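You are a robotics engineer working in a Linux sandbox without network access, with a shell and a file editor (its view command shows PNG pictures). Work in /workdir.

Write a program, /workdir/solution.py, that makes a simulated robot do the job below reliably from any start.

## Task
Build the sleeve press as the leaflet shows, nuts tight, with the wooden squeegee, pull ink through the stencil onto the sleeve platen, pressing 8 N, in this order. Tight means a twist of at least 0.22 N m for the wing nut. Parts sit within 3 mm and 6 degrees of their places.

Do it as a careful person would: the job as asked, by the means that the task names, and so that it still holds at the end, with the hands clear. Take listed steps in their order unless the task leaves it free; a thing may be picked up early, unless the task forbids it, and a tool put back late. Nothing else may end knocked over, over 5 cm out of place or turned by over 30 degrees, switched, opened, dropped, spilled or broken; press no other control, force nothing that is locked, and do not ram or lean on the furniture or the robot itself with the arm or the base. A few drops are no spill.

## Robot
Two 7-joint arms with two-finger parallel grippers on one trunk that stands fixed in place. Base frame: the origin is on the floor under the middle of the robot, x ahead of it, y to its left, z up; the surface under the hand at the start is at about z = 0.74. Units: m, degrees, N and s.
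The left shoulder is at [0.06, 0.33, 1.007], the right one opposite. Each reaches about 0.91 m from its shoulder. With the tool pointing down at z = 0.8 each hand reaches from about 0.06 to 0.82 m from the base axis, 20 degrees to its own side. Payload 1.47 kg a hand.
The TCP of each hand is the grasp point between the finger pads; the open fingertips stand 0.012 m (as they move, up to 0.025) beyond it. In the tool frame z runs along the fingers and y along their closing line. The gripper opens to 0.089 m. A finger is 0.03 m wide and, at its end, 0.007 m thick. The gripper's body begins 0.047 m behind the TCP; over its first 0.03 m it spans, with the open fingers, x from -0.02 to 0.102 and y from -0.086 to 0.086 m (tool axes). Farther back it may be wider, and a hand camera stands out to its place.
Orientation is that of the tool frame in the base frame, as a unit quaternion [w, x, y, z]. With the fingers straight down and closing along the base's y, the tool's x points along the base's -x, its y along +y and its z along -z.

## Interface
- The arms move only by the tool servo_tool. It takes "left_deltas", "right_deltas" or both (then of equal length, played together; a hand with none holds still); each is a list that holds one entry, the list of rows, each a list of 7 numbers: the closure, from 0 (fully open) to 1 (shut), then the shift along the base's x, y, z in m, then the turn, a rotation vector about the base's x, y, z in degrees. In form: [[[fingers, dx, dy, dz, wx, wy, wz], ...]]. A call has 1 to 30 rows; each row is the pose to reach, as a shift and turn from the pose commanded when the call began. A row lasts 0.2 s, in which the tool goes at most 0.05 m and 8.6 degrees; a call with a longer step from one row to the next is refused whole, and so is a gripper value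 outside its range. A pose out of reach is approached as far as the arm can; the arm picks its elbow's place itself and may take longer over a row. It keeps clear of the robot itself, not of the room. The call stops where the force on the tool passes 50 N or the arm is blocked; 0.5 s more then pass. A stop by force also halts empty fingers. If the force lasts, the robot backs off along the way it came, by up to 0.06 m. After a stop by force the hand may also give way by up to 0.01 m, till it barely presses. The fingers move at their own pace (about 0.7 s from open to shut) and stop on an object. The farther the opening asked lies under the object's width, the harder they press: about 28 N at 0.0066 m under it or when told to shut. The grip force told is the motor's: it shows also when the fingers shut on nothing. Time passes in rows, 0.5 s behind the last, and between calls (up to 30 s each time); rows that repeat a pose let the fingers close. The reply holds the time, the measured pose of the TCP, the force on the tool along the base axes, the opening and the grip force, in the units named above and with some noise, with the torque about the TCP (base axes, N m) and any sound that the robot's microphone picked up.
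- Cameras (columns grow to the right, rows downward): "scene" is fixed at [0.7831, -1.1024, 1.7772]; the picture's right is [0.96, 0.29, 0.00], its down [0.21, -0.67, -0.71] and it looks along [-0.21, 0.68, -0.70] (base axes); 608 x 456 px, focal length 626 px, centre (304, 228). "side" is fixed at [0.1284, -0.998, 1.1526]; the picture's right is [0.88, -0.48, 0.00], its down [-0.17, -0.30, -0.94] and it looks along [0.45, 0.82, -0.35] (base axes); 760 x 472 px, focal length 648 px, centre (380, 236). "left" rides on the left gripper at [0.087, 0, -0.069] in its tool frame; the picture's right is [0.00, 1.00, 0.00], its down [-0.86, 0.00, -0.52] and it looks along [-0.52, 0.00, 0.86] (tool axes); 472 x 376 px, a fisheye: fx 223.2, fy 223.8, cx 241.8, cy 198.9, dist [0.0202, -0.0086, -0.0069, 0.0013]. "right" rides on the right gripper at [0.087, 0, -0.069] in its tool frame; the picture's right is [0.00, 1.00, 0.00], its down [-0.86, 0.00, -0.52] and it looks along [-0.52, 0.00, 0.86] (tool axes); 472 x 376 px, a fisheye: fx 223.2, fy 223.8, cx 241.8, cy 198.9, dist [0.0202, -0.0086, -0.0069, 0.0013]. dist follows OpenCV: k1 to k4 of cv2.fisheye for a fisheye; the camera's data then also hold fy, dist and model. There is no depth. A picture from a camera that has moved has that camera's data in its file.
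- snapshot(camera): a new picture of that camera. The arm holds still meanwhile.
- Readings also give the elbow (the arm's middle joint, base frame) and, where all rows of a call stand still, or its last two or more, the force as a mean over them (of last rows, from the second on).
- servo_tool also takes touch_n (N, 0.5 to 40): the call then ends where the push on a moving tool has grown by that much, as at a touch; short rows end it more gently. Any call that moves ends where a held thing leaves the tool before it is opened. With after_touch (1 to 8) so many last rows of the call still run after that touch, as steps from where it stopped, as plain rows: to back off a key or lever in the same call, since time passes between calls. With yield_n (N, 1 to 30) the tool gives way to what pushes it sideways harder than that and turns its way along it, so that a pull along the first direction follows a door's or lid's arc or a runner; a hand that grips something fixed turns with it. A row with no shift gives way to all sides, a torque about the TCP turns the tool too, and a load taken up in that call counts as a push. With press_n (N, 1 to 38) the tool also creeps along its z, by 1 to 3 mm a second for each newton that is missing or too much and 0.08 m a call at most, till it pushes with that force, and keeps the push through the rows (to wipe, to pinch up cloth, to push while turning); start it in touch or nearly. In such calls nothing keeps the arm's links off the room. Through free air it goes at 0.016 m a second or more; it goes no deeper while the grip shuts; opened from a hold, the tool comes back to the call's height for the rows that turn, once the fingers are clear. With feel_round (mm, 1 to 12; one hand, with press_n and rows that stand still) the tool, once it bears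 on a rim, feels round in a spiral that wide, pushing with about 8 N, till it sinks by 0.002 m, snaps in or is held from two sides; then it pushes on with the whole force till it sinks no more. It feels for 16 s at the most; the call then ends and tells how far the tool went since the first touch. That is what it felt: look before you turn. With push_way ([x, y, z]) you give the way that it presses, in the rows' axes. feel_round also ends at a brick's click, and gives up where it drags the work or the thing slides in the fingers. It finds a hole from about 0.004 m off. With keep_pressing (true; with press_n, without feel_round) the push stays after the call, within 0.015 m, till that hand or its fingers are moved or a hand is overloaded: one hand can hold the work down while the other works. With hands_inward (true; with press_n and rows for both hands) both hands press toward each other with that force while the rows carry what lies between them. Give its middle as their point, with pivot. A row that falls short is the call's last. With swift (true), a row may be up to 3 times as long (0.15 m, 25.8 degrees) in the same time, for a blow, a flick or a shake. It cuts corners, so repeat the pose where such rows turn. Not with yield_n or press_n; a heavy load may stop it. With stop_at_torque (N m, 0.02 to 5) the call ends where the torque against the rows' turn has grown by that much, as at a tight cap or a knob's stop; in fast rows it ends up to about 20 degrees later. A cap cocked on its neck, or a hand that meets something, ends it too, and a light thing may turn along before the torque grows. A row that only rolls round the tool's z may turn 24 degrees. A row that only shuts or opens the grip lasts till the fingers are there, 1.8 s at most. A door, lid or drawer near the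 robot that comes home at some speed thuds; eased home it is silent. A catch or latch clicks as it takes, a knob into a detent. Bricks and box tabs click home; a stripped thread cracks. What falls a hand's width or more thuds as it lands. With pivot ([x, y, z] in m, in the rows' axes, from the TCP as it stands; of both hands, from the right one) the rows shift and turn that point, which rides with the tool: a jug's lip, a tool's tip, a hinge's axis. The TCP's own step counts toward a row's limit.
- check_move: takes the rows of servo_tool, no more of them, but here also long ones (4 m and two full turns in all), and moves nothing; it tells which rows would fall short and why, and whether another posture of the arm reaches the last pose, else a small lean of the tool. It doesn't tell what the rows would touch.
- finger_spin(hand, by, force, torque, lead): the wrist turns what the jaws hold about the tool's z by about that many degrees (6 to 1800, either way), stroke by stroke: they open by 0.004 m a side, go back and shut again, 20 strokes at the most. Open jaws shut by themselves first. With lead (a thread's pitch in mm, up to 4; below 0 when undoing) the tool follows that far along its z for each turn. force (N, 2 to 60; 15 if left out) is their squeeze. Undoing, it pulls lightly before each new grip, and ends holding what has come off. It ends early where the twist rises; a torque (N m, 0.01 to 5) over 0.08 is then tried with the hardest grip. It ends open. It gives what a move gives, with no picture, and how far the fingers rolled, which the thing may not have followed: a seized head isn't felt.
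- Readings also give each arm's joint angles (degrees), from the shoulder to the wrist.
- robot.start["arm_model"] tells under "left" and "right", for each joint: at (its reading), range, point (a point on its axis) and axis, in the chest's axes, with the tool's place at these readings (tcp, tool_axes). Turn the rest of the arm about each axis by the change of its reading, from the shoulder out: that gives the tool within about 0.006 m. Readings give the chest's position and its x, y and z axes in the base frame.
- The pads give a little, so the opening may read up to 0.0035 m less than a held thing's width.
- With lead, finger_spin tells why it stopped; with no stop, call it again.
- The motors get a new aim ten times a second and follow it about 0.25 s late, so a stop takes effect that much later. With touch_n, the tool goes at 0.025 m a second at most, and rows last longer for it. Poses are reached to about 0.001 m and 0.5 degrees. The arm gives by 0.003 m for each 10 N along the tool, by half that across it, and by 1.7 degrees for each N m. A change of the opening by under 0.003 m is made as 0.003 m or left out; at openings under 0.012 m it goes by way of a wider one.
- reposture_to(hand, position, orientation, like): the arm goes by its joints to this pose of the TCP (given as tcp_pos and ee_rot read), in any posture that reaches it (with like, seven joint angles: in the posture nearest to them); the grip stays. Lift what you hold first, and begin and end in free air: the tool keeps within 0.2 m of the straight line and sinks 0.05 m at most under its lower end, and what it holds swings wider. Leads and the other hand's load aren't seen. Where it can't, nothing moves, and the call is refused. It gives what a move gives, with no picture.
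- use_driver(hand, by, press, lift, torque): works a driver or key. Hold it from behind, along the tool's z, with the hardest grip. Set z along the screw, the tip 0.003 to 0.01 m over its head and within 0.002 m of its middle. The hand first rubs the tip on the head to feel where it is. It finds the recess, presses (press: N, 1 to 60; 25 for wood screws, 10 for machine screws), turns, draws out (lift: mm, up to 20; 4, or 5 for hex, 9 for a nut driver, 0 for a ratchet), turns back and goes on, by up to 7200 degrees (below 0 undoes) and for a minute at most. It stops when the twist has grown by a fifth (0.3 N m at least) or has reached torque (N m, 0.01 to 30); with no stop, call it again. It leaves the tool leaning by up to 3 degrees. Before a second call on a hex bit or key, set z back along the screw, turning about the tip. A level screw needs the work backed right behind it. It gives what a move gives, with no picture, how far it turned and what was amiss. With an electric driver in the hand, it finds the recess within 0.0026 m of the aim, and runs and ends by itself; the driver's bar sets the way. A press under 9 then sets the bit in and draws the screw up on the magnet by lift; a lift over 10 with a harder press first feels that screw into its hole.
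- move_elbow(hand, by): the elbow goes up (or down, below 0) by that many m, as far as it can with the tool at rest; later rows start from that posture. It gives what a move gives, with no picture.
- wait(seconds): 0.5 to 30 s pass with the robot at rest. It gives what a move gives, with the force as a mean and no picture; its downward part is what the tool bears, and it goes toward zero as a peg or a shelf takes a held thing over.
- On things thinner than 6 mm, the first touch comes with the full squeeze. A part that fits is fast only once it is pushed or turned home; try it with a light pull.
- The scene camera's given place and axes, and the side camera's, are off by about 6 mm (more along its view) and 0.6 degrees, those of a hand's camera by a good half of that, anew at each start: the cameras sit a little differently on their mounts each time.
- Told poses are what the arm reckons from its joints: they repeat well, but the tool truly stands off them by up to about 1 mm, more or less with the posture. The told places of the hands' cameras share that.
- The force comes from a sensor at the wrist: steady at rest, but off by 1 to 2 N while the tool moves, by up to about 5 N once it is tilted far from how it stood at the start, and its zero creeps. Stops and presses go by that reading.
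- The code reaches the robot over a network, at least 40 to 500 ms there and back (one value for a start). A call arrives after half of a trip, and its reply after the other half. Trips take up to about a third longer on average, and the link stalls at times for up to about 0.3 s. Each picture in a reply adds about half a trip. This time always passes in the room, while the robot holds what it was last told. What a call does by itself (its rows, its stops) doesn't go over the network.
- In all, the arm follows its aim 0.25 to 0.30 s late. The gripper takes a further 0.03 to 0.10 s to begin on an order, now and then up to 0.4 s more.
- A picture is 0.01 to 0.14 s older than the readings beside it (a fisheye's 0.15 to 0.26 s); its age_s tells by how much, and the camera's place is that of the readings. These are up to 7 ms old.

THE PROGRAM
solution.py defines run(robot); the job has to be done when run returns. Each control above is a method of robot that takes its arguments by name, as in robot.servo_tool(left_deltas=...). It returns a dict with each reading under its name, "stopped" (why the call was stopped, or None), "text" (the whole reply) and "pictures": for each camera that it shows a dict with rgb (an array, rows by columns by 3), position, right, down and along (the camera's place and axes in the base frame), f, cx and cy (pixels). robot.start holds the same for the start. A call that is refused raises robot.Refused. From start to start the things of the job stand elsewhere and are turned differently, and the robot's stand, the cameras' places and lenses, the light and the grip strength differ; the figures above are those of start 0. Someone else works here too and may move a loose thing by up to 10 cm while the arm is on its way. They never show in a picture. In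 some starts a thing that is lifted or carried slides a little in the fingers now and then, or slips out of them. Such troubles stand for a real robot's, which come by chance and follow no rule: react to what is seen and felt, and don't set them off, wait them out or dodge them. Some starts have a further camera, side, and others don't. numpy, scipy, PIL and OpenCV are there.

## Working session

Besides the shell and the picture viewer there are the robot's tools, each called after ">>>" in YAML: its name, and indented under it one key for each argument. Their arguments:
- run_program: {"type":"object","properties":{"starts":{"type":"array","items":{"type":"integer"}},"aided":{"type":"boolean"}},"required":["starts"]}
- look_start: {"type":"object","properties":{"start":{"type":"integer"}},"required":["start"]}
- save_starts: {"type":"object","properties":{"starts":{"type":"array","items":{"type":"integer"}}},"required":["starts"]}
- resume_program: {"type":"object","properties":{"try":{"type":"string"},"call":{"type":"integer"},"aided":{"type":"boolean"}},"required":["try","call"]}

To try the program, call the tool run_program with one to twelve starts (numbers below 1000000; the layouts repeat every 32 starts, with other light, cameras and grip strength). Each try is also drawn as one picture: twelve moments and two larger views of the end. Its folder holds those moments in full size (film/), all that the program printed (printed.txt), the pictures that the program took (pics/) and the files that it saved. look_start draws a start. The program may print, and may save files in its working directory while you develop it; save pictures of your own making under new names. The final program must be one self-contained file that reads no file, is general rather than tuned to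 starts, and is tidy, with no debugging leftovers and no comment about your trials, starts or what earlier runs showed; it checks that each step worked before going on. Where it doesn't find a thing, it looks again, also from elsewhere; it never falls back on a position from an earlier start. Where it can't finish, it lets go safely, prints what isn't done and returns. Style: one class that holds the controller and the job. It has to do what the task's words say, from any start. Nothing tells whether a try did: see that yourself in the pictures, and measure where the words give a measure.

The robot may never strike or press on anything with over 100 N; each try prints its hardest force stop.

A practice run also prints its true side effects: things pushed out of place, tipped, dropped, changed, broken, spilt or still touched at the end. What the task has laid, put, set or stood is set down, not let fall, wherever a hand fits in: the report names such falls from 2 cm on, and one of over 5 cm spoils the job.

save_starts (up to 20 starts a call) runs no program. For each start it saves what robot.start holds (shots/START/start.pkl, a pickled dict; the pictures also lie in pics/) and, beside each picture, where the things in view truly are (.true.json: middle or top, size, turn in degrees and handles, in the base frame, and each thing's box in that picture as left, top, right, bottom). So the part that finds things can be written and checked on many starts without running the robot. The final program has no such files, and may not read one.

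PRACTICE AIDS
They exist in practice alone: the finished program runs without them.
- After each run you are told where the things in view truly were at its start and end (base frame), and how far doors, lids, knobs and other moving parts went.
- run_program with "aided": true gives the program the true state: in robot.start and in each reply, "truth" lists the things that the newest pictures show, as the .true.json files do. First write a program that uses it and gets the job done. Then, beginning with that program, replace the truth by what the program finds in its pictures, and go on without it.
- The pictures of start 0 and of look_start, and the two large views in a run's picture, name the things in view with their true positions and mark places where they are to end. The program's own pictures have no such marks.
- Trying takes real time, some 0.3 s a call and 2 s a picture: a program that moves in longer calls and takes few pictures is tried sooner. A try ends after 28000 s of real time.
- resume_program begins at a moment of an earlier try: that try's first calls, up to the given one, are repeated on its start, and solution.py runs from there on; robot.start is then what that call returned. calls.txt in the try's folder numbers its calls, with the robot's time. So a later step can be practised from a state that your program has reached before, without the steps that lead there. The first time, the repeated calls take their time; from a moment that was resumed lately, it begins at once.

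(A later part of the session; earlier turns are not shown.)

```bash
cd /workdir/dev; cat p4_plan.py
```

```text
# ---------------------------------------------------------------- planning

SAFE_LEVEL, LOW_LEVEL, FULL_STRETCH, NUDGE = 72, 25, 644, 26
ROUND = range(0, 180, 15)

# How to hold an upright part: (turns of the closing line about the part's z, width, middle of the grip, how far the
# fingertips go below that middle).
UPRIGHT_HOLDS = {
    'spacer': [(ROUND, 20, (0, 0, 9), 6)],
    'rail': [([0], 38, (x, 0, 7), 5) for x in range(-80, 81, 20)],
    'washer': [(ROUND, 24, (0, 0, 2.2), 5.7)],
    'nut': [([0], 3, (0, 0, 16), 4.5), ([90], 38, (0, 0, 15), 6)],
    'fork': [([0], 16, (0, 0, 11), 8), ([90], 58, (0, 0, 11), 8)],
    'riser': [([0], 36, (x, 0, 9), 7) for x in range(-30, 31, 15)],
    'platen': [([0], 56, (x, 0, 7), 5) for x in range(-45, 46, 15)],
    'pad': [(ROUND, 30, (0, 0, 19), 11)],
    'screen': [([0], 18, (0, y, 10), 7) for y in (-66, 66)],
    'squeegee': [([0], 22, (0, 0, 50), 18)],
}
# How to hold a lying part: (the part's axis along which the fingers close, or None for across a round part, width,
# the middle of the grip on the part's z, how far the fingertips go below that middle, how far above it they may end).
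LYING_HOLDS = {
    'spacer': [(None, 20, 9, 8, -1.2), (2, 18, 9, 8, 5)],
    'nut': [(0, 38, 13.5, 14, -0.6), (2, 10, 5, 0, 4.5)],
    'fork': [(0, 58, 11, 6, 3), (1, 16, 11, 8, 0), (2, 23, 11.5, 6, 3)],
    'pad': [(None, 30, 17, 11, -1.2), (2, 43, 21.5, 10, -4)],
    'squeegee': [(0, 60, 55, 9, 3), (1, 22, 50, 15, 0)],
}


def tilt_of(pose):
    return angle_between(pose[:3, 2], UP)


def coincide(shape, pose, other):
    """Whether a part that is seen at one pose may well be at the other."""
    offsets = apply(pose, shape.points) - apply(other, shape.points)
    return norm(offsets.mean(0)[:2]) < 3.5 and abs(offsets[:, 2]).max() < 6


def sunk(heights, pose, points):
    """How far the points, at a pose in the press frame, would have to rise to clear a height map."""
    points = apply(pose, points)
    return np.max(height_under(heights, points) - points[:, 2])


def hand_sunk(ground, tool, width):
    """How far a hand that grips a width would have to rise: for its fingers, for its body, and to have ample room."""
    fingers, rest = gripper_points(width, opening_for(width))
    tool = ground.back @ tool
    return sunk(ground.narrow, tool, fingers), sunk(ground.wide, tool, rest) + 3, sunk(ground.wide, tool, fingers)


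def skyline(ground, least):
    """How high a load is carried over each place: well clear of all that stands near, but no higher."""
    heights = np.clip(cv2.dilate(ground.tops, np.ones((71, 71))) + 20, least, SAFE_LEVEL)
    paint(heights, (BASE.solids[0][:, :2] - MAP_CORNER) / MAP_CELL, SAFE_LEVEL)
    return heights


def opening_for(width):
    return max(width + 9, 14)


def holds(name, pose, base):
    """The ways to hold a part. Each has a frame in the middle of the grip, with y along the closing line."""
    if tilt_of(pose) < 35:
        for turns, width, middle, depth in UPRIGHT_HOLDS[name]:
            for turn in turns:
                by_wing_tips = name == 'nut' and turn > 0
                yield SimpleNamespace(frame=pose @ frame(middle, turn * UP), width=width, depth=depth, slack=-1.2,
                                      contacts=[apply(pose, middle)], cost=(middle[0] / 27) ** 2 + 12 * by_wing_tips)
        return
    for axis, width, middle, depth, slack in LYING_HOLDS.get(name, []):
        line = unit(np.cross(UP, pose[:3, 2])) if axis is None else pose[:3, axis]
        point = apply(pose, UP * middle)
        by_wing_tips = name == 'nut' and axis == 0
        y = unit(line * [1, 1, not by_wing_tips])
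        x = unit(np.cross(y, UP))
        if abs(line[2]) < 0.55:
            yield SimpleNamespace(frame=frame(point, np.transpose([x, y, np.cross(x, y)])), width=width, depth=depth,
                                  slack=slack, contacts=point + np.outer([1, -1], line) * width / 2,
                                  cost=4 * abs(y[2]) + 14 * (by_wing_tips and at_edge(name, inv(base) @ pose)))


def jutting(name, pose, tool, width):
    """How far the fingers would have to rise to clear what juts out of a part beyond the width that they grip."""
    x, y, z = apply(inv(tool) @ pose, SHAPES[name].edge).T
    return np.max(fingertip(width) - z[(abs(x) < 17) & (abs(y) > width / 2 + 2)], initial=-np.inf)


def lead_in(shape, pose, tool):
    """The tool pose just over a part from which the fingers slide down its sides, which may lean."""
    height = apply(pose, shape.points)[:, 2].max() - tool[2, 3] + fingertip(20) + 3
    return shifted(tool, (UP - tool[:3, 1] * tool[2, 1]) * height)


def grasps(name, pose, ground):
    """Tool poses that hold a part well and touch nothing else."""
    upright = tilt_of(pose) < 35
    leans = (0, 7, 14, 21, 28, -7, -14, -21) if upright else (0, -7, -14, -20, -26, 10, 20)
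    shifts = (0, -8, 8) if upright else range(-12, 13, 2)
    for hold, azimuth, lean, shift in product(holds(name, pose, ground.base), (0, 180), leans, shifts):
        turn = tool_turn(azimuth, lean)
        past = (hold.depth - 15.5 * abs(turn[2, 0]) + shift * turn[2, 0]) / -turn[2, 2]
        past = max(past, 4.5 if name == 'washer' else 3)
        tool = hold.frame @ frame(turn @ [shift, 0, past - fingertip(hold.width)], turn)
        fingers, body, ample = hand_sunk(ground, tool, hold.width)
        rise = max(0, fingers + 0.6, body, 0 if upright else jutting(name, pose, tool, hold.width) + 0.8)
        tool = shifted(tool, UP * rise)
        x, _, z = apply(inv(tool), hold.contacts).T
        aside, below = 15.5 - abs(x).max(), fingertip(hold.width) - z.max()
        if aside > 2.5 and below > -hold.slack:
            cost = hold.cost + 0.8 * max(0, 4 - min(aside, below)) + 1.5 * (ample > max(rise, fingers + 0.5))
            yield SimpleNamespace(tool=tool, width=hold.width, lean=lean, in_part=inv(pose) @ tool,
                                  grounded=fingers - rise > -1.2,
                                  cost=cost + (0.08 * abs(lean) + 0.1 * abs(shift) + 0.3 * rise) * upright)


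def pushes(points, way, ground):
    """Tool poses from which the shut fingers push a part along a way, each with a cost."""
    centre, fingers = points.mean(0), gripper_points(0, 0)[0]
    along, across = (points - centre) @ way, (points - centre) @ np.cross(UP, way)
    for turn in (0, 180):
        start = frame(centre + way * (along[abs(across) < 16].min() - 19), tool_turn(bearing(way) + turn))
        rise = max(sunk(ground.narrow, ground.back @ shifted(start, way * k), fingers) for k in (0, NUDGE / 2, NUDGE))
        caught = points[abs(across) < 6, 2].max() - start[2, 3] - rise + fingertip(0)
        if caught > 3.5:
            yield shifted(start, UP * (rise + 1)), 1 / caught


def drags(points, way):
    """Tool poses from which the shut fingers drag a part along a way by its top, each with a cost."""
    top = points[points[:, 2] > points[:, 2].max() - 1.5].mean(0)
    for (turn, ahead, lean), flip in product(((0, 0, 0), (0, 10, 0), (90, 0, 0), (90, 4, 0), (90, -4, 25)), (0, 180)):
        axes = rot(np.cross(UP, way) * lean) @ tool_turn(bearing(way) + turn + flip)
        tip = top + way * ahead + UP * 7 * np.sin(np.radians(lean))
        yield frame(tip - axes[:, 2] * fingertip(0), axes), 0.3 + ahead / 40 + lean / 100


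def nudges(name, pose, ground):
    """Strokes of the shut fingers that get a part out of a tight place, or tip it over if it can't be held."""
    points, to_tip = apply(pose, SHAPES[name].edge), tilt_of(pose) > 35 and name not in LYING_HOLDS
    for azimuth in range(0, 360, 15):
        way = rot(UP * azimuth) @ ground.base[:3, 0]
        after = apply(ground.back, points + (NUDGE - 4) * way)
        if after[:, 0].min() < TABLE_EDGE or sunk(ground.exact, np.eye(4), after) > 1.5:
            continue
        freed = -abs(way @ pose[:3, 0]) if to_tip else any(grasps(name, shifted(pose, (NUDGE - 4) * way), ground))
        crowd = np.mean(height_under(ground.wide, after) > after[:, 2].min() + 3)
        for on_top, starts in ((True, drags(points, way)), (False, [] if to_tip else pushes(points, way, ground))):
            for start, cost in starts:
                if max(max(hand_sunk(ground, shifted(start, way * k), 0)[:2]) for k in (0, NUDGE / 2, NUDGE)) < -0.9:
                    yield SimpleNamespace(start=start, way=way * NUDGE, on_top=on_top, cost=cost + crowd - freed)


def sweeps(shoulder, platen, ground):
    """Strokes of the shut fingers that cover the platen's face, toward the end with more room beyond it."""
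    def crowd(pose):
        beyond = apply(ground.back @ pose, box((85, 100, 115), (-25, 0, 25), [0]))
        return np.maximum(height_under(ground.wide, beyond), BOARD_LEVEL).mean() + 50 * (beyond[:, 0].min() < -165)

    pose = min((platen, platen @ frame(turn=180 * UP)), key=crowd)
    for y in (-13, 13):
        starts = [pose @ frame((-75, y, 14.5 + fingertip(0)), tool_turn(turn)) for turn in (90, 270)]
        start, way = min(starts, key=lambda tool: strain(shoulder, tool, ground.base)), 145 * pose[:3, 0]
        if max(hand_sunk(ground, shifted(start, way * k / 5), 0)[1] for k in range(6)) < 0:
            yield start, way


def wrist_distance(shoulder, tool):
    x, y, z = (shoulder - tool[:3, 3]) @ tool[:3, :3]
    return np.hypot(np.hypot(x, y) - WRIST_OFFSET, z + WRIST_HEIGHT)


def unstretched(shoulder, tool):
    """The tool pose, drawn in if it would stretch the arm so far that the elbow may lock."""
    excess = max(0, wrist_distance(shoulder, tool) - FULL_STRETCH)
    return shifted(tool, unit((shoulder - tool[:3, 3]) * [1, 1, 0]) * excess)


def winding(shoulder, tool):
    """Roughly how far the wrist is rolled from the middle of its range."""
    return wrap(twist_of(tool[:3, :3]) - bearing(tool[:3, 3] - shoulder))


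def parked(shoulder):
    """The tool pose at which an arm keeps out of the other's way."""
    side = np.sign(shoulder[1])
    return frame(shoulder + [270, side * 140, 75], tool_turn(side * 45))


def strain(shoulder, tool, base):
    """A cost for how near a tool pose, and the way down to it, come to the arm's limits and to the other arm."""
    above = shifted(tool, UP * max(0, base[2, 3] + SAFE_LEVEL + 28 - tool[2, 3]))
    low, high = wrist_distance(shoulder, tool), wrist_distance(shoulder, above)
    other_arm = np.linspace(shoulder, parked(shoulder)[:3, 3], 4) * [1, -1, 1]
    room = norm((other_arm[:, None] - apply(tool, [0 * UP, -WRIST_HEIGHT * UP]))[..., :2], axis=2).min()
    if max(low, high) > FULL_STRETCH - 2 or low < 95 or room < 270:
        return np.inf
    return (max(0, high - 620) / 8 + max(0, 160 - low) / 15 + max(0, abs(winding(shoulder, tool)) - 100) / 30
            + max(0, 340 - room) / 35)


def within_reach(shoulder, place, farthest=680):
    """The nearest place at the same height that the hand reaches pointing straight down."""
    out = (place - shoulder) * [1, 1, 0]
    return place + unit(out) * (np.clip(norm(out), 235, farthest) - norm(out))


def route(shoulder, start, roll, end):
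    """Poses from start to end that keep away from the shoulder and turn the way that the wrist's range allows."""
    places = start[:3, 3], end[:3, 3]
    first = roll + wrap(winding(shoulder, start) - roll)
    turn = winding(shoulder, end) - first
    whole = abs(turn + wrap(bearing(places[1] - shoulder) - bearing(places[0] - shoulder)))
    count = int(max(norm(places[1] - places[0]) / 42, (whole + angle_between(start[:3, 2], end[:3, 2])) / 7.8)) + 1
    nearest = min(260, *(norm((place - shoulder)[:2]) for place in places))
    poses = []
    for share in np.arange(1, count + 1) / count:
        place = places[0] + share * (places[1] - places[0])
        out = (place - shoulder) * [1, 1, 0]
        axis = start[:3, 2] + share * (end[:3, 2] - start[:3, 2])
        poses.append(frame(place + unit(out) * max(0, nearest - norm(out)),
                           swing(-UP, axis) @ tool_turn(bearing(out) + first + share * turn)))
    return poses


def spaced(poses, shift, turn):
    """The poses after the first, with more filled in so that no step is longer than the given shift and turn."""
    filled = []
    for a, b in zip(poses, poses[1:]):
        move, spin = b[:3, 3] - a[:3, 3], rotvec(b[:3, :3] @ a[:3, :3].T)
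        count = int(max(norm(move) / shift, norm(spin) / turn)) + 1
        filled += [frame(a[:3, 3] + move * k / count, rot(spin * k / count) @ a[:3, :3]) for k in range(1, count + 1)]
    return filled


def fittings(shoulder, name, options, goals, ground):
    """Plans that take a part straight to one of the goal poses."""
    for grasp in options:
        places = [(strain(shoulder, goal @ grasp.in_part, ground.base), k) for k, goal in enumerate(goals)]
        for cost, k in sorted(places)[:2]:
            place = goals[k] @ grasp.in_part
            if cost < np.inf and max(hand_sunk(ground, place, grasp.width)[:2]) < (6.5 if name == 'washer' else 0):
                yield SimpleNamespace(grasp=grasp, goal=goals[k], place=place, cost=grasp.cost + cost)


def free_spots(name, ground):
    """Places on the base or the board with level, free ground round them."""
    radius = SHAPES[name].radius
    around = disc(radius + 17 if radius < 50 else 22)
    level = cv2.dilate(ground.exact, around) - cv2.erode(ground.exact, around) < 0.5
    spots = box(range(-140, 141, 20), range(-420, 421, 20), [0])
    spots[:, 2] = ground_level(spots)
    return apply(ground.base, spots[height_under(level, spots)
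                                    & (abs(height_under(ground.exact, spots) - spots[:, 2]) < 0.5)])


def inland(base, place):
    """Whether a part that topples at a place stays on the table."""
    return apply(inv(base), place)[0] > TABLE_EDGE + 135


def off_edge(name, pose, ground):
    """A small shift that takes a part in from the board's edge, if there is room for it."""
    place = (ground.back @ pose)[:3, 3]
    shift = ground.base[:3, :2] @ (np.clip(place[:2], (-130, -420), (130, 420)) - place[:2])
    shift = unit(shift) * min(norm(shift), 25)
    return shift * (sunk(ground.wide, ground.back @ shifted(pose, shift), SHAPES[name].edge) < 4)


def set_down_turns(name, grasp):
    """The leans with which a held part can be set down, each with a cost that favours leaving it upright."""
    for lean in (grasp.lean, 46, 52, 58, 64, 69):
        turn = tool_turn(0, lean)
        pose = frame(turn=turn) @ inv(grasp.in_part)
        tilt = min(tilt_of(pose), 180 - tilt_of(pose)) if name == 'spacer' else tilt_of(pose)
        lowest_finger = turn[2, 2] * fingertip(grasp.width) - 15.5 * abs(turn[2, 0])
        drop = np.min(apply(pose, SHAPES[name].points)[:, 2]) - lowest_finger
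        if tilt < (3 if name == 'squeegee' else 27):
            cost = 0.002 * tilt ** 2
        else:
            cost = 9 + 0.03 * tilt + 6 * (tilt > 145) + min(2, *(0.01 * (tilt - rest[0]) ** 2 for rest in RESTS[name]))
        if drop < 14 or lean == grasp.lean:
            yield lean, cost + 0.03 * abs(lean) + 0.15 * max(0, drop)


def set_downs(shoulder, name, grasp, lean, spots, ground):
    """Tool poses that put a held part down on one of the spots."""
    shape = SHAPES[name]
    held = apply(inv(grasp.in_part), shape.edge)
    middle = apply(inv(grasp.in_part), shape.centre)
    for spot in spots:
        inward = np.array([90, 65, 115, -90, -65, -115] if lean > 40 else [0, 45, -45, 90, -90])
        azimuths = bearing(spot - shoulder) - np.sign(shoulder[1]) * inward
        if shape.radius > 50:
            azimuths = bearing(ground.base[:3, 0]) + np.array([90, -90, 0])
        for azimuth in azimuths:
            turn = tool_turn(azimuth, lean)
            lowest = min(np.min(held @ turn[2]), np.min(gripper_points(grasp.width, grasp.width)[0] @ turn[2]))
            tool = frame(spot - [*(turn @ middle)[:2], lowest], turn)
            if strain(shoulder, tool, ground.base) < 2.5:
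                _, body, ample = hand_sunk(ground, tool, grasp.width)
                if max(body, ample, sunk(ground.wide, ground.back @ tool, held)) < 1.5:
                    yield tool
                    break


def stagings(shoulder, name, options, spots, ground):
    """Plans that set a part down on one of the spots, upright if they can; the best first."""
    ways = sorted(((grasp.cost + cost, k, lean) for k, grasp in enumerate(options)
                   for lean, cost in set_down_turns(name, grasp)))
    tried = {}
    for cost, k, lean in ways:
        kind = lean, options[k].lean, options[k].width
        tried[kind] = tried.get(kind, 0) + 1
        if tried[kind] <= 2:
            for place in islice(set_downs(shoulder, name, options[k], lean, spots, ground), 0, 7, 6):
                yield SimpleNamespace(grasp=options[k], goal=None, place=place, cost=cost)
```

```bash
cd /workdir/dev; sed -n 1,420p p5_job.py
```

```text
# ---------------------------------------------------------------- the job

SIDE = {'left': 1, 'right': -1}
STIFFNESS, ATTEMPTS = 6.7, 16
USUAL_POSTURE = [-13, -35, -10, 129, -6, 85, 24]
PRINT_FORCE, SQUEEGEE_WEIGHT = 8, 0.7
STROKE_START, STROKE_END, STENCIL_LEVEL = 64, -74, 32.5
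TIGHT_TORQUE, NUT_SEAT, RACK_DEPTH = 0.4, 33, 19
LOOSE, PLACED, FAST, FITTED = range(4)

# The leaflet's steps. For each part: its places in the press frame, its turns there, how far over its place it meets
# the tip of its post and how far over it it may come to rest.
LEAFLET = {
    'spacer': ([(x, y, 0) for x, y in STUDS], range(0, 360, 30), 44, 2.5),
    'rail': ([(105, 0, 18)], (90, 270), 26, 3),
    'washer': ([(x, y, 30) for x, y in STUDS], range(0, 360, 30), 14, 8),
    'nut': ([(x, y, 40) for x, y in STUDS], range(0, 360, 30), 4, 1.5),
    'fork': ([(105, 0, 30)], (90, 270), 9, 6.5),
    'riser': ([(-5, 0, 0)], (0, 180), 26, 2.5),
    'platen': ([(-5, 0, 17)], (0, 180), 9, 2.5),
    'pad': ([(x, y, 0) for x, y in PEGS], range(0, 360, 30), 12, 9),
    'screen': ([(-5, 0, 30)], (0,), 13, 4.5),
}
# How many of each part there are, in the order in which they are easiest to make out.
STOCK = dict(screen=1, rail=1, platen=1, squeegee=1, riser=1, pad=2, fork=1, spacer=2, washer=2, nut=2)
# How the fingers come down on a part to fasten it: (their opening, the height of their tips, turns of the hand).
FASTENINGS = {'nut': (47, 13.5, (0, 180)), 'fork': (31, 23, (90, 270)), 'pad': (12, 30, range(0, 360, 30))}


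class PressBuilder:
    """Controls the robot and does the job. A step that doesn't work out raises RuntimeError and is tried afresh."""

    def __init__(self, robot):
        self.robot = robot
        self.state = dict(robot.start)
        chest = frame(np.array(self.state['chest position']) * 1000, np.transpose(self.state['chest axes']))
        self.shoulder = {hand: apply(chest, np.array(self.state['arm_model'][hand]['point'][0]) * 1000)
                         for hand in SIDE}
        self.opening = dict.fromkeys(SIDE, OPEN)
        self.mount = dict.fromkeys(SIDE, np.eye(4))
        self.hand = 'right'
        self.base = frame((520, 0, 770))
        self.stand = frame((500, 0, TABLE_LEVEL))
        self.parts, self.sought_in_vain = [], []
        self.latest = self.load = self.blank = None
        self.setbacks = 0
        self.random = np.random.default_rng(0)

    def whim(self):
        """A random amount that grows with the setbacks, so that a step isn't tried the same way each time."""
        return min(self.setbacks, 3) * self.random.random()

    # ------------------------------------------------------------ readings of the working hand

    def reading(self, name):
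        return np.array(self.state[f'{self.hand}_{name}'], float)

    def tool(self):
        turn = Rotation.from_quat(np.roll(self.reading('ee_rot'), -1))
        return frame(self.reading('tcp_pos') * 1000, turn.as_matrix())

    def roll(self):
        """How far the wrist is rolled from the middle of its range, counted like a twist."""
        return SIDE[self.hand] * self.reading('joint angles')[6]

    def holds(self, width):
        return max(width - 5, 1.2) < self.reading('width') * 1000 < width + 2.5

    # ------------------------------------------------------------ motion

    def rows(self, poses):
        start = self.tool()
        return [[1 - self.opening[self.hand] / OPEN, *(pose[:3, 3] - start[:3, 3]) / 1000,
                 *rotvec(pose[:3, :3] @ start[:3, :3].T)] for pose in poses]

    def follow(self, poses, shift=45, turn=8.2, **options):
        """Moves through the poses. Returns True if a stop that the options ask for cut it short."""
        poses = [unstretched(self.shoulder[self.hand], pose) for pose in poses]
        for _ in range(12):
            poses = spaced([self.tool(), *poses], shift, turn)
            self.state.update(self.robot.servo_tool(**{f'{self.hand}_deltas': [self.rows(poses[:30])]}, **options))
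            stopped = self.state['stopped']
            if self.latest and self.latest.name in FASTENINGS and re.search('snap|click', self.state['text']):
                self.latest.stage = FAST
            if stopped and 'left the tool' in stopped and not self.load:
                away = [norm((inv(self.tool()) @ pose - np.eye(4)) * [50, 50, 50, 1]) for pose in poses[:30]]
                poses = poses[np.argmin(away):]
            elif stopped and 'asked' not in stopped:
                raise RuntimeError(stopped)
            elif stopped or len(poses) <= 30:
                return bool(stopped)
            else:
                poses = poses[30:]
        raise RuntimeError('the arm makes no headway')

    def step(self, by, **options):
        return self.follow([shifted(self.tool(), by)], **options)

    def spin(self, start, by, pace, **options):
        """Rolls the tool from a pose about that pose's own axis; positive is anticlockwise from above."""
        return self.follow([start @ frame(turn=-UP * by * k / 3) for k in (1, 2, 3)], turn=pace, **options)

    def grip(self, opening):
        self.opening[self.hand] = max(opening, 0)
        self.follow([self.tool()] * 2)

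    def bulk(self, tool):
        """Points of the hand and its load at a tool pose, in the press frame."""
        points = gripper_points(20, 20) + ((self.load.points,) if self.load else ())
        return apply(inv(self.base) @ tool, np.vstack(points))

    def hover(self, tool):
        """The pose lifted to where the hand and its load pass over all parts."""
        points = self.bulk(tool)
        level = height_under(self.load.skyline, points) if self.load else SAFE_LEVEL
        return shifted(tool, UP * max(0, np.max(level - points[:, 2])))

    def meets_stand(self, tool):
        points = self.bulk(tool)
        return np.any(points[:, 2] < stand_level(self.stand, points, 26))

    def drawn_back(self, tool, by):
        """The pose moved toward the robot; along the load if that points away from the robot."""
        way = unit(tool[:3, 0] * [1, 1, 0]) if self.load else self.base[:3, 0]
        share = way @ self.base[:3, 0]
        return shifted(tool, -by * (way * np.sign(share) if abs(share) > 0.6 else self.base[:3, 0]))

    def rise(self):
        start = self.tool()
        height = self.hover(start)[2, 3] - start[2, 3]
        if height > 3:
            self.follow([shifted(start, UP * min(h, height)) for h in (3, 8, 16, 30, height)])

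    def cross(self, target, settle=0):
        """Goes up and across to above a pose, round the leaflet's stand."""
        self.rise()
        start, end = self.tool(), self.hover(target)
        for back in range(0, 300, 30):
            first, last = self.drawn_back(start, back), self.drawn_back(end, back * self.meets_stand(end))
            path = [self.hover(pose) for pose in route(self.shoulder[self.hand], first, self.roll(), last)]
            if not any(self.meets_stand(pose) for pose in path):
                break
        path = [start] + [first] * (2 if back else 0) + path + [end] * (settle + bool(back))
        self.follow([self.hover(pose) for pose in spaced(path, 45, 8.2)])

    def travel(self, target, settle=0):
        """Goes to above a pose; by way of the parking place if the arm gets tangled on the direct way."""
        self.cross(target, settle)
        if self.tangled():
            self.park()
            self.cross(target, settle)

    def descend(self, target, gentle=6, touch=3):
        """Goes straight down to a pose, slowly at last, unless it touches something. Returns the height left."""
        def left():
            return self.tool()[2, 3] - target[2, 3]

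        for level, shift, force in ((gentle, 45, touch + 2), (0, 1.01, touch)):
            if left() > level + 0.2 and self.follow([shifted(target, UP * level)], shift, touch_n=force):
                if left() > level + 3:
                    break
        return left()

    def go_over(self, target):
        """Comes to rest exactly above a pose."""
        self.travel(target)
        above = unstretched(self.shoulder[self.hand], self.hover(target))
        if norm(self.tool()[:3, 3] - above[:3, 3]) > 6 or norm(rotvec(self.tool()[:3, :3] @ above[:3, :3].T)) > 3:
            raise RuntimeError('the hand does not get there')

    def reaches(self, *targets):
        """Asks the robot whether the hand gets down to each of the poses in turn."""
        poses, roll, start = [], self.roll(), self.tool()
        for target in targets:
            path = route(self.shoulder[self.hand], start, roll, target)
            path = [self.hover(pose) for pose in path[::-6][::-1]] + [target, self.hover(target)]
            poses += [unstretched(self.shoulder[self.hand], pose) for pose in path]
            start, roll = target, winding(self.shoulder[self.hand], target)
        try:
            return 'short' not in self.robot.check_move(**{f'{self.hand}_deltas': [self.rows(poses[:30])]})['text']
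        except self.robot.Refused:
            return False

    def tangled(self):
        """Whether the arm has wound round to the stop of a shoulder joint or locked its elbow."""
        joints = self.reading('joint angles')
        return max(abs(joints[0]), abs(joints[2])) > 166 or joints[3] < 25

    def park(self):
        """Brings the arm out of the other's way, and back to its usual posture if it has got tangled."""
        pose, was_tangled = parked(self.shoulder[self.hand]), self.tangled()
        self.cross(pose)
        if was_tangled or self.tangled() or norm((self.tool() - pose)[:3, 3]) > 40:
            turn = np.roll(Rotation.from_matrix(pose[:3, :3]).as_quat(), 1)
            with suppress(self.robot.Refused):
                self.state.update(self.robot.reposture_to(hand=self.hand, position=(pose[:3, 3] / 1000).tolist(),
                                                          orientation=turn.tolist(), like=USUAL_POSTURE))

    def untangle(self):
        if self.tangled():
            self.park()

    def use(self, hand):
        if hand != self.hand:
            self.park()
            self.hand = hand

    # ------------------------------------------------------------ looking

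    def look(self):
        """A view from the working hand, without its own fingers and their load."""
        reply = self.robot.snapshot(camera=self.hand)
        self.state.update(reply)
        view, tool = make_view(reply['pictures'][self.hand], self.mount[self.hand]), self.tool()
        fingers, rest = gripper_boxes(*[self.reading('width') * 1000] * 2)
        own = [lattice(ranges, 12) for ranges in fingers + rest[:5]] + ([self.load.points] if self.load else [])
        for points in own:
            paint(view.usable, project(view, apply(tool, points)), 0, 4)
        return view

    def look_from(self, tool):
        options = [self.drawn_back(self.hover(tool), back) for back in range(0, 300, 15)]
        self.travel(next((pose for pose in options if not self.meets_stand(pose)), options[-1]), settle=2)
        return self.look()

    def look_down(self, camera, azimuth):
        """A view with the camera at a place, or as near to it as the arm gets."""
        turn = tool_turn(azimuth)
        return self.look_from(frame(within_reach(self.shoulder[self.hand], camera - turn @ CAMERA), turn))

    def sight(self, tool):
        """Two views from either side of the way down to a pose."""
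        above = self.hover(tool)
        return [self.look_from(shifted(above, tool[:3, 1] * [1, 1, 0] * side)) for side in (35, -35)]

    def things(self, without=None):
        return [(SHAPES[part.name], part.pose) for part in self.parts if part is not without and part.pose is not None]

    def ground(self, without=None):
        return height_maps(self.base, self.stand, self.things(without))

    def sight_base(self, views, reaches=(5, 4, 3, 2), guess=None):
        """Updates the base's pose, which a push may have changed."""
        others = self.things(self.load and self.load.part)
        base, support = max((refine(BASE, start, views, (3, 3, 0.01, 0.01, 0.01, 1), reaches, others)
                             for start in (self.base, guess) if start is not None), key=lambda fit: fit[1])
        if support > 0.3:
            for part in self.parts:
                if part.stage > LOOSE:
                    part.pose = base @ inv(self.base) @ part.pose
            self.base = base

    def side_views(self, offset):
        side = SIDE[self.hand]
        return [self.look_down(apply(self.base, [offset, side * y, 230]), side * 90) for y in (480, 330, 180)]

    def touch_base(self):
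        """Feels the height of the base's top."""
        self.opening[self.hand] = 0
        for place in ((-20, 75), (20, 60), (-60, 90)):
            spot = apply(self.base, [place[0], SIDE[self.hand] * place[1], fingertip(0) - 8])
            target = frame(spot, tool_turn(bearing(spot - self.shoulder[self.hand])))
            self.go_over(target)
            if 1 < self.descend(target, 15, 2) < 15:
                level = self.tool()[2, 3] - fingertip(0)
                self.rise()
                self.opening[self.hand] = OPEN
                return level
        raise RuntimeError('the base is not where it seemed to be')

    def get_bearings(self):
        """Finds the press, calibrates both hand cameras on it and finds the parts."""
        views = []
        for self.hand, side in SIDE.items():
            inward = -30 * side * (1 + self.whim())
            views.append(self.look_down(self.shoulder[self.hand] + [410, inward, 95], 90 * side))
            self.park()
        self.base, views = find_base(views, self.base[2, 3]), []
        self.stand, levels = frame((290, 0, TABLE_LEVEL)), []
        for hand in ('right', 'left'):
            self.use(hand)
            own = self.side_views(-20 * self.whim())
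            middle = within_reach(self.shoulder[hand], apply(self.base, [0, 0, 130]), 610)
            self.travel(frame(middle, self.tool()[:3, :3]))
            for roll in SIDE[hand] * np.array([135, 45, -45, -135]):
                self.spin(self.tool(), roll - self.roll(), 23)
                self.follow([self.tool()] * 2)
                own.append(self.look())
            mount, self.base, _ = calibrate(own, find_base(own[3:], self.base[2, 3]), np.eye(4), 3,
                                            (14, 12, 10, 8, 5, 4, 3, 2))
            levels.append(self.touch_base())
            self.base[2, 3] = levels[-1]
            self.mount[hand], self.base, support = calibrate(own, self.base, mount, 0.01, (4, 3, 2, 2))
            if support < 0.4:
                raise RuntimeError('the press is not made out')
            views += own
        self.base[2, 3] = np.mean(levels)
        self.stand = find_stand(views, self.base)
        self.parts = [SimpleNamespace(name=name, pose=None, home=None, stage=LOOSE, sure=False, stuck=0, fumbled=0)
                      for name, count in STOCK.items() for _ in range(count)]
        self.take_stock(views)
        for part in self.parts:
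            part.first_seen = part.pose

    def misses_at(self, place):
        """How often a close look has failed to show a part at about this place."""
        return sum(norm((place - other)[:2]) < 45 for other in self.sought_in_vain)

    def take_stock(self, views):
        """Finds all loose parts in views of the whole work place."""
        loose = [part for part in self.parts if part.stage == LOOSE]
        for part in loose:
            part.pose = None
        for name in STOCK:
            sought = [part for part in loose if part.name == name]
            fits = [fit for fit in (locate(name, views, self.ground()) if sought else [])
                    if fit.agreement > 0.4 and fit.merit > 0.9 + 0.2 * self.misses_at(fit.centre)]
            for part, fit in zip(sought, fits):
                part.pose, part.sure = fit.pose, fit.merit > 1.3 and tilt_of(fit.pose) < 1 and len(RESTS[name]) == 1

    def survey(self):
        """Looks over the whole work place again, from other places than before."""
        views, offset = [], self.random.uniform(-90, 40)
        for hand in sorted(SIDE, key=lambda hand: hand != self.hand):
            self.use(hand)
            self.opening[hand] = OPEN
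            views += self.side_views(offset) + [self.look_down(apply(self.base, [offset, 0, 230]), SIDE[hand] * -45)]
        self.sight_base(views, (8, 6, 4, 3, 2), find_base(views, self.base[2, 3]))
        self.take_stock(views)
        self.latest = None

    def close_look(self, part, centre):
        """Looks for a part from close by round a place. Returns the poses that fit, with their merits."""
        shape = SHAPES[part.name]
        self.use(min(SIDE, key=lambda hand: norm(centre - self.shoulder[hand]) - 40 * (hand == self.hand)))
        self.opening[self.hand] = OPEN
        azimuth = bearing(centre - self.shoulder[self.hand]) + self.random.uniform(-20, 20)
        over = np.append(centre[:2], self.base[2, 3] + 150 + 0.6 * shape.radius)
        views = [self.look_down(over + rot([0, 0, azimuth]) @ [x, y, 0], azimuth)
                 for x, y in ((0, 60), (65 + 0.3 * shape.radius, 0), (0, -60))]
        seats = [self.base @ seat for seat in self.seats(part.name)]
        seats = [seat for seat in seats if norm((seat[:3, 3] - centre)[:2]) < 40]
        fits = [(fit.merit - norm(fit.centre - centre) / 500, fit.pose)
                for fit in locate(part.name, views, self.ground(part), centre, 130, seats)
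                if fit.agreement > 0.35 and fit.merit > (0.8 if norm(fit.centre - centre) < 15 else 1)]
        if part.stage == PLACED:
            pose, support = refine(shape, part.pose, views, (3, 3, 5, 8, 8, 15), (6, 4, 3, 2, 2, 1.5),
                                   [(BASE, self.base), *self.things(part)])
            fits += [(0.8 + support, pose)] * bool(support > 0.35)
        return sorted(fits, key=lambda fit: -fit[0])

    def inspect(self, part):
        """Takes a close look for a part round the place where it was last known."""
        shape = SHAPES[part.name]
        centre = apply(part.pose, shape.centre)
        fits = self.close_look(part, centre)
        if not fits:
            part.pose, part.stage = None, LOOSE
            self.sought_in_vain.append(centre)
            raise RuntimeError('it is not where it was')
        part.pose = fits[0][1]
        part.sure = norm(apply(part.pose, shape.centre) - centre) < 45

    def comb(self, part):
        """Looks closely at one patch of the work place after another until a missing part shows."""
        patches = apply(self.base, box((-125, 60), range(-450, 451, 150), [0]) + self.random.uniform(-30, 30, 3))
        for centre in sorted(patches, key=lambda patch: norm(patch - self.tool()[:3, 3])):
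            if fits := self.close_look(part, centre):
                part.pose, part.sure = fits[0][1], False
                return
        raise RuntimeError('it is not to be seen')

    def find(self, name):
        """A part of this name that is still to be fitted, with its pose freshly known."""
        def known():
            return [part for part in sought if part.pose is not None]

        def effort(part):
            way = norm(part.pose[:3, 3] - self.tool()[:3, 3]) + 1000 * (tilt_of(part.pose) > 35) + 600 * self.whim()
            return part.stage == LOOSE, part.stuck, part is not self.latest, way

        sought = [part for part in self.parts if part.name == name and part.stage < FAST]
        if not known():
            self.survey()
        if not known() and name == 'spacer':
            self.sweep_platen()
        if not known():
            self.comb(sought[0])
        self.latest = min(known(), key=effort)
        for _ in range(2):
            if not self.latest.sure:
                self.inspect(self.latest)
        return self.latest

    # ------------------------------------------------------------ handling

    def plan(self, part, goals):
        """The best way within reach to bring a part to a goal or, failing that, to a better place to start from."""
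        ground = self.ground(part)
        if part.fumbled > 2:
            self.nudge(part, ground)
            raise RuntimeError('it lies awkwardly')
        options = list(grasps(part.name, part.pose, ground))
        fitter = min(SIDE, key=lambda hand: min(norm(goal[:3, 3] - self.shoulder[hand]) for goal in goals))
        spots = [spot for spot in free_spots(part.name, ground)
                 if norm((spot - part.pose[:3, 3])[:2]) > 25 and not self.misses_at(spot)]
        spots.sort(key=lambda spot: (not 260 < norm((spot - self.shoulder[fitter])[:2]) < 660, 60 * self.whim()
                                     + 2 * norm(spot - part.pose[:3, 3]) + norm(spot - goals[0][:3, 3])))
        plans = []
        for hand, shoulder in self.shoulder.items():
            own = [SimpleNamespace(**{**vars(grasp), 'hand': hand, 'cost': grasp.cost + self.whim()
                                      + strain(shoulder, grasp.tool, self.base) + 0.3 * (hand != self.hand)})
                   for grasp in options]
            own = sorted((grasp for grasp in own if grasp.cost < np.inf), key=lambda grasp: grasp.cost)
            if tilt_of(part.pose) < 35:
                plans += sorted(fittings(shoulder, part.name, own[:150], goals, ground), key=lambda plan: plan.cost)[:8]
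            plans += islice(stagings(shoulder, part.name, own, spots, ground), 8)
        for plan in sorted(plans, key=lambda plan: plan.cost + 8 * (plan.goal is None)):
```

```bash
cd /workdir/dev; sed -n 420,822p p5_job.py
```

```text
        for plan in sorted(plans, key=lambda plan: plan.cost + 8 * (plan.goal is None)):
            self.use(plan.grasp.hand)
            if self.reaches(plan.grasp.tool, plan.place):
                part.stuck = 0
                return plan
        part.stuck += 1
        if part.stuck > 1:
            self.nudge(part, ground)
        raise RuntimeError('there is no room for the fingers')

    def nudge(self, part, ground):
        """Moves a part that the fingers can't get round to where they can."""
        part.sure, part.fumbled = False, 0
        self.use(min(SIDE, key=lambda hand: norm(part.pose[:3, 3] - self.shoulder[hand])))
        strokes = sorted(nudges(part.name, part.pose, ground), key=lambda stroke: stroke.cost + 0.15 * self.whim()
                         + 0.1 * strain(self.shoulder[self.hand], stroke.start, self.base))
        for stroke in strokes[:8]:
            if self.reaches(stroke.start):
                self.opening[self.hand] = 0
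                self.go_over(stroke.start)
                touched = self.descend(shifted(stroke.start, UP * -3 * stroke.on_top), 8) > 1
                if touched and stroke.on_top:
                    self.step(stroke.way, shift=4, press_n=5, push_way=[0, 0, -1])
                elif not touched and not stroke.on_top:
                    self.step(stroke.way, shift=4, touch_n=8)
                return

    def sweep_platen(self):
        """Wipes the loose platen's face with the shut fingers, because a black part doesn't show on it."""
        platen = self.find('platen')
        self.use(min(SIDE, key=lambda hand: norm(platen.pose[:3, 3] - self.shoulder[hand])))
        for start, way in sweeps(self.shoulder[self.hand], platen.pose, self.ground()):
            self.opening[self.hand] = 0
            self.go_over(start)
            if self.descend(start, 25) > 1:
                self.step(-way / 5, shift=4, press_n=5, push_way=[0, 0, -1])
            else:
                self.step(way, shift=5, touch_n=6)
        self.survey()

    def take_up(self, part, grasp, origin):
        """Notes the hand's load and the tool pose that puts it back."""
        least = SAFE_LEVEL if any(other.pose is None for other in self.parts) else LOW_LEVEL
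        self.load = SimpleNamespace(part=part, grasp=grasp, origin=origin, skyline=skyline(self.ground(part), least),
                                    points=apply(inv(grasp.in_part), SHAPES[part.name].edge))

    def allow_for(self, slide):
        """Notes that the load has slid down in the fingers."""
        grasp, origin = self.load.grasp, shifted(self.load.origin, UP * slide)
        grasp.in_part = grasp.in_part @ inv(self.load.origin) @ origin
        self.take_up(self.load.part, grasp, origin)

    def pick(self, part, grasp):
        shape = SHAPES[part.name]
        part.sure = False
        self.opening[self.hand] = OPEN
        views, others = self.sight(grasp.tool), [(BASE, self.base), *self.things(part)]
        pose, support = refine(shape, part.pose, views, (2, 2, 1.5, 0.1, 0.1, 4), others=others)
        change = apply(pose, shape.centre) - apply(part.pose, shape.centre)
        if support < 0.3 or norm(change * [1, 1, 0.5]) > 3.5:
            raise RuntimeError('it is not where it was')
        part.pose = shifted(pose, -UP * change[2])
        target = part.pose @ grasp.in_part
        self.opening[self.hand] = opening_for(grasp.width)
        self.go_over(lead_in(shape, part.pose, target))
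        part.fumbled += 1
        if abs(target[2, 1]) > 0.05:
            self.descend(lead_in(shape, part.pose, target), 0)
        beyond = grasp.grounded * (5 if part.name == 'nut' else 3)
        if self.descend(shifted(target, UP * -beyond), 6 + beyond) > 1.5 + beyond:
            raise RuntimeError('something is in the way of the fingers')
        if grasp.grounded:
            self.step(UP * (0.1 + max(0, fingertip(grasp.width) - fingertip(self.opening[self.hand]))))
        self.grip(grasp.width - 10)
        if not self.holds(grasp.width):
            self.grip(opening_for(grasp.width))
            raise RuntimeError('the grip missed')
        part.fumbled = 0
        if part.home is None:
            part.home = part.pose if part.first_seen is None or tilt_of(part.pose) < 5 else part.first_seen
        aside = unit(target[:3, 0] * [1, 1, 0])
        grasp.in_part = inv(part.pose) @ shifted(target, aside * (aside @ (self.tool() - target)[:3, 3]))
        self.take_up(part, grasp, self.tool())
        if part.stage == PLACED and part.name in FASTENINGS and self.step(UP * 6, shift=1, touch_n=4):
            part.stage = FAST
            raise RuntimeError('it is fast already')
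        part.stage = LOOSE
        self.rise()
        if not self.holds(grasp.width):
            raise RuntimeError('it slipped out of the fingers')

    def release(self):
        part, grasp = self.load.part, self.load.grasp
        part.pose, self.load = self.tool() @ inv(grasp.in_part), None
        self.grip(opening_for(grasp.width))

    def set_down(self, place):
        self.go_over(place)
        if self.descend(shifted(place, UP * -5), 10) > 11:
            raise RuntimeError('something is in the way')
        self.release()
        self.rise()

    def fetch(self, name, goals):
        """Picks up a part and carries it to above one of the goals, which are poses in the press frame.

        A part that lies on its side or can't be taken straight there is first set down elsewhere. Returns the
        tool pose that puts the part at its goal.
        """
        hides_base = name == 'screen'
        for _ in range(5):
            part = self.find(name)
            plan = self.plan(part, [self.base @ goal for goal in goals])
            if plan.goal is None:
                self.pick(part, plan.grasp)
                self.set_down(plan.place)
                continue
            goal = inv(self.base) @ plan.goal
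            if hides_base:
                self.sight_base(self.sight(plan.place))
            self.pick(part, plan.grasp)
            if not hides_base:
                self.sight_base(self.sight(plan.place))
            return self.base @ goal @ plan.grasp.in_part
        raise RuntimeError('it does not come to stand where it can be taken')

    def put_back(self):
        """Lowers the load to where it came from; away from the table's edge if it has slid so far that it may fall."""
        if not self.load or self.load.part.stage > LOOSE or not self.holds(self.load.grasp.width):
            return
        part, start = self.load.part, (self.load.origin @ inv(self.load.grasp.in_part))[:3, 3]
        self.travel(self.load.origin)
        slide = self.descend(shifted(self.load.origin, UP * -3), 9) - 3
        spots = [spot for spot in free_spots(part.name, self.ground(part)) if inland(self.base, spot)]
        if slide > 6 and spots and not inland(self.base, start):
            self.allow_for(slide)
            place = shifted(self.load.origin, min(spots - start, key=norm))
            self.travel(place)
            self.descend(shifted(place, UP * -(slide + 3)), slide + 9)

    def let_go(self):
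        if self.load:
            self.release()
        elif self.reading('grip_force') > 5 and self.reading('width') > 0.0012:
            self.grip(min(self.reading('width') * 1000 + 10, OPEN))

    def attempt(self, name, action, *arguments):
        """Tells whether an action goes through without a setback."""
        try:
            action(*arguments)
            return True
        except (RuntimeError, self.robot.Refused) as setback:
            print(f'{name}: {setback}')
            return False

    def persist(self, name, action, *arguments):
        """Tells whether a step gets done. After a setback the hand gets clear and the step starts afresh."""
        for self.setbacks in range(ATTEMPTS):
            if self.setbacks % 4 == 3 and self.parts:
                self.attempt('looking round', self.survey)
            if self.attempt(name, action, *arguments):
                return True
            for move in (self.put_back, self.let_go, self.rise, self.untangle):
                self.attempt('getting clear', move)
        return False

    # ------------------------------------------------------------ the steps

    def sink(self, level, free):
        """Goes slowly on down to a height while it makes headway, giving way to what pushes the hand sideways."""
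        for _ in range(6):
            start = self.tool()[2, 3]
            push = (self.reading('contact_force') - free) * [1, 1, 0]
            if norm(push) > 1.5:
                self.step(push / STIFFNESS)
            if not self.step(UP * (level - self.tool()[2, 3]), shift=1.2, touch_n=4) or start - self.tool()[2, 3] < 0.4:
                break
        return self.tool()[2, 3]

    def feel_round(self, middle, radius, depth):
        """Bears lightly on what holds the part up while the hand spirals outward, until it drops where it fits.

        Tells whether it found the part held from the side.
        """
        level = self.tool()[2, 3]
        sway = min(3, 50 * radius / SHAPES[self.load.part.name].radius)
        centre, phase = (middle @ inv(self.load.grasp.in_part))[:3, 3], self.random.uniform(0, 360)
        shares = np.sqrt(np.linspace(0, 1, max(24, int(5 * radius ** 2))))
        spiral = [shifted(turned_about(middle, centre, UP * sway * share * np.sin(0.9 * k)),
                          rot(UP * (phase + 360 * share * max(2, radius / 0.7))) @ [radius * share, 0, 0])
                  for k, share in enumerate(shares)]
        self.step(UP * -depth)
        while spiral and self.tool()[2, 3] > level - 0.9:
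            piece, spiral = [shifted(pose, UP * (self.tool() - pose)[2, 3]) for pose in spiral[:12]], spiral[12:]
            if self.follow(piece, shift=1.6, touch_n=8):
                return True
        return False

    def insert(self, place, entry, rest):
        """Lowers the held part over its posts to its seat, feeling for the way wherever it catches.

        A part that stops a little short but is held from the side is seated, too: it has slid in the fingers.
        """
        clear = entry + 5 + 0.05 * SHAPES[self.load.part.name].radius
        self.go_over(place)
        if self.descend(shifted(place, UP * (clear + 1)), 0) > 2:
            raise RuntimeError('something is in the way')
        self.follow([shifted(place, UP * clear)])
        free, caught, tries = self.reading('contact_force'), self.hover(place), []
        while (gap := self.sink(place[2, 3] - 2.5, free) - place[2, 3]) > rest and self.load.part.stage < FAST:
            if self.tool()[2, 3] < caught[2, 3] - 2.5:
                caught, tries = self.tool(), []
            if sum(tries) > 1 and gap < rest + 3.5:
                break
            if len(tries) == 4:
                raise RuntimeError('it does not go down')
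            more = 0.4 * len(tries)
            tries.append(self.feel_round(caught, (1.3 + more) * (1.6 if gap > entry - 2.5 else 1), 1.8 + more))
        if not self.holds(self.load.grasp.width):
            raise RuntimeError('it slipped out of the fingers')

    def come_over(self, part):
        """Brings the better placed hand over a part to fasten it, leaning no more than its reach calls for.

        Returns the tool pose with the fingers down on the part.
        """
        def pose(turn, lean):
            axes = rot(self.base[:3, 1] * -lean) @ tool_turn(bearing(part.pose[:3, 0]) + turn)
            return frame(part.pose[:3, 3] + UP * (height + 4) - axes[:, 2] * (fingertip(opening) - 4), axes)

        def effort(way):
            hand, turn, lean = way
            return strain(self.shoulder[hand], pose(turn, lean), self.base) + lean / 1.5 + 3 * (hand != self.hand)

        opening, height, turns = FASTENINGS[part.name]
        self.rise()
        hand, *way = min(product(SIDE, turns, range(0, 16, 2)), key=effort)
        if hand != self.hand:
            self.use(hand)
            self.opening[hand] = OPEN
            self.sight_base(self.sight(pose(*way)))
        self.opening[hand] = opening
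        self.go_over(pose(*way))
        return pose(*way)

    def click(self, part):
        """Presses a part home from above until it clicks."""
        target = self.come_over(part)
        free = self.reading('contact_force')
        self.descend(shifted(target, UP * -2), 14)
        for _ in range(30):
            push = self.reading('contact_force') - free
            if part.stage == FAST or push[2] > 41 or self.tool()[2, 3] < target[2, 3] - 8:
                break
            self.step([*push[:2] / STIFFNESS, -1.5 if push[2] < 35 else -0.8])
        if part.stage < FAST:
            raise RuntimeError('it does not click home')

    def tighten(self, free):
        """Turns a seated nut on in small steps. Tells whether the twist gets high enough."""
        for _ in range(20):
            torque = self.reading('moment')[2] - free
            if torque > TIGHT_TORQUE:
                print(f'wing nut tightened with {torque:.2f} N m')
                return True
            if self.roll() < -150:
                break
            self.spin(self.tool(), -np.clip((TIGHT_TORQUE - torque) * 28, 1.8, 8), 5)
        return False

    def screw_down(self, part):
        """Runs a wing nut down its stud, half a turn at a time between the open fingers, and tightens it."""
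        def centred():
            tool = self.tool()
            return frame([*home[:2, 3], tool[2, 3]], swing(tool[:3, 2], home[:3, 2]) @ tool[:3, :3])

        home, gaps = self.come_over(part), []
        seat, last = self.base[2, 3] + NUT_SEAT, twist_of(home[:3, :3]) - self.roll() - 95
        self.descend(home)
        while len(gaps) < 6 or gaps[-6] - 1 > gaps[-1] > -4:
            part.stage = FAST if len(gaps) > 3 else part.stage
            self.grip(9)
            self.descend(shifted(centred(), UP * -5), 5)
            gaps.append(apply(self.tool(), UP * fingertip(9))[2] - 10 - seat)
            free = self.reading('moment')[2]
            ahead = wrap(last - twist_of(self.tool()[:3, :3]) + 90) - 90
            self.step(UP * 1.5)
            stopped = ahead < 0 and self.spin(centred(), ahead, 20 if gaps[-1] > 2.5 else 11, stop_at_torque=0.15)
            tight = stopped and gaps[-1] < 3 and self.tighten(free)
            part.pose = frame([*part.pose[:2, 3], seat + max(gaps[-1], 0)], UP * (twist_of(self.tool()[:3, :3]) + 11))
            self.grip(47)
            if tight:
                return
            self.spin(centred(), 191 if self.roll() < -45 else 11, 23)
        part.stage = PLACED
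        raise RuntimeError('the nut does not run down')

    def confirm(self, part):
        """Looks whether a part sits where it was put; once more, and from elsewhere, if it doesn't seem to."""
        shape = SHAPES[part.name]
        self.rise()
        self.opening[self.hand] = OPEN
        views = self.sight(self.tool())
        self.sight_base(views)
        goal = part.pose
        pose, support = refine(shape, goal, views, (2, 2, 3, 3, 3, 3), others=[(BASE, self.base), *self.things(part)])
        if support < 0.33 or not coincide(shape, pose, goal):
            self.inspect(part)
            if not coincide(shape, part.pose, goal):
                raise RuntimeError('it does not sit in its place')
            part.pose = goal

    def seats(self, name):
        """The poses in the press frame at which a part of this name is still wanted."""
        places, turns = LEAFLET.get(name, [(), ()])[:2]
        taken = [apply(inv(self.base), part.pose[:3, 3]) for part in self.parts
                 if part.name == name and part.stage == FITTED]
        return [frame(place, UP * turn) for place in places for turn in turns
                if all(norm(spot - place) > 30 for spot in taken)]

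    def place(self, name, goals, entry, rest):
        """Puts a part down at one of the goals, unless it has slipped into place by itself, and returns it."""
        part = self.find(name)
        goal = next((goal for goal in self.base @ np.array(goals) if coincide(SHAPES[name], part.pose, goal)
                     and angle_between(part.pose[:3, 0], goal[:3, 0]) < 16), None)
        if goal is None or part.stage > LOOSE:
            place = self.fetch(name, goals)
            part, goal = self.load.part, place @ inv(self.load.grasp.in_part)
            self.insert(place, entry, rest)
            self.release()
        part.stage, part.sure = max(part.stage, PLACED), False
        part.pose = shifted(goal, (part.pose - goal)[:3, 3] * [1, 1, 0] * (name in FASTENINGS))
        return part

    def fit(self, name):
        """Fits one more part of this name."""
        part = (next((part for part in self.parts if part.name == name and part.stage == FAST), None)
                or self.place(name, self.seats(name), *LEAFLET[name][2:]))
        if name == 'nut':
            self.screw_down(part)
        elif name not in FASTENINGS:
            self.confirm(part)
        elif part.stage < FAST:
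            self.click(part)
        part.stage = FITTED
        self.rise()

    def look_at_stencil(self):
        self.rise()
        self.follow([self.tool()] * 3)
        return stencil_patch(self.look(), next(part.pose for part in self.parts if part.name == 'screen'))

    def pull(self):
        """Pulls the squeegee over the whole stencil and looks whether the ink has gone through."""
        place = self.fetch('squeegee', [frame((STROKE_START, 0, STENCIL_LEVEL), UP * turn) for turn in (90, 270)])
        self.go_over(place)
        self.blank = self.look_at_stencil() if self.blank is None else self.blank
        self.follow([self.tool()] * 6)
        free = self.reading('contact_force')[2]
        self.descend(shifted(place, UP * -5), 26)
        press = dict(press_n=PRINT_FORCE + SQUEEGEE_WEIGHT + free, push_way=[0, 0, -1], keep_pressing=True)
        self.follow([self.tool()] * 15, **press)
        slide = (self.tool() - place)[2, 3]
        if not -6 < slide < 22:
            raise RuntimeError('the blade does not meet the stencil')
        self.allow_for(slide)
        self.step(self.base[:3, 0] * (STROKE_END - STROKE_START), shift=4.7, **press)
        force = self.reading('contact_force')[2] - free
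        share = inked_share(self.blank, self.look_at_stencil())
        print(f'stroke pulled with {force:.1f} N; {share:.0%} of the print shows')
        if share < 0.8:
            raise RuntimeError('the print is not whole')

    def put_away(self):
        """Stands the squeegee back where it stood before it was taken, but not on the very edge of the board."""
        if load := self.load:
            pose = load.origin @ inv(load.grasp.in_part)
            load.origin = shifted(load.origin, off_edge('squeegee', pose, self.ground(load.part)))
            if inland(self.base, pose[:3, 3]):
                self.insert(load.origin, RACK_DEPTH, 4)
                self.release()
                self.rise()
            else:
                self.set_down(load.origin)
        part = self.find('squeegee')
        home = shifted(part.home, off_edge('squeegee', part.home, self.ground(part)))
        offset = inv(home) @ part.pose
        if norm(offset[:3, 3]) > 15 or tilt_of(offset) > 10 or abs(wrap(bearing(offset[:3, 0]), 180)) > 15:
            goals = [inv(self.base) @ home @ frame(turn=UP * turn) for turn in (0, 180)]
            self.confirm(self.place('squeegee', goals, RACK_DEPTH, 4))

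    def work(self):
        steps = [('finding the press', self.get_bearings)]
        steps += [(f'fitting a {name}', self.fit, name) for name in LEAFLET for _ in range(STOCK[name])]
        steps += [('printing', self.pull), ('putting the squeegee back', self.put_away)]
        while steps and self.persist(*steps[0]):
            steps.pop(0)
        self.attempt('getting clear', self.park)
        print(f'Not done: {", ".join(step[0] for step in steps)}.' if steps else 'Done.')


def run(robot):
    PressBuilder(robot).work()
```

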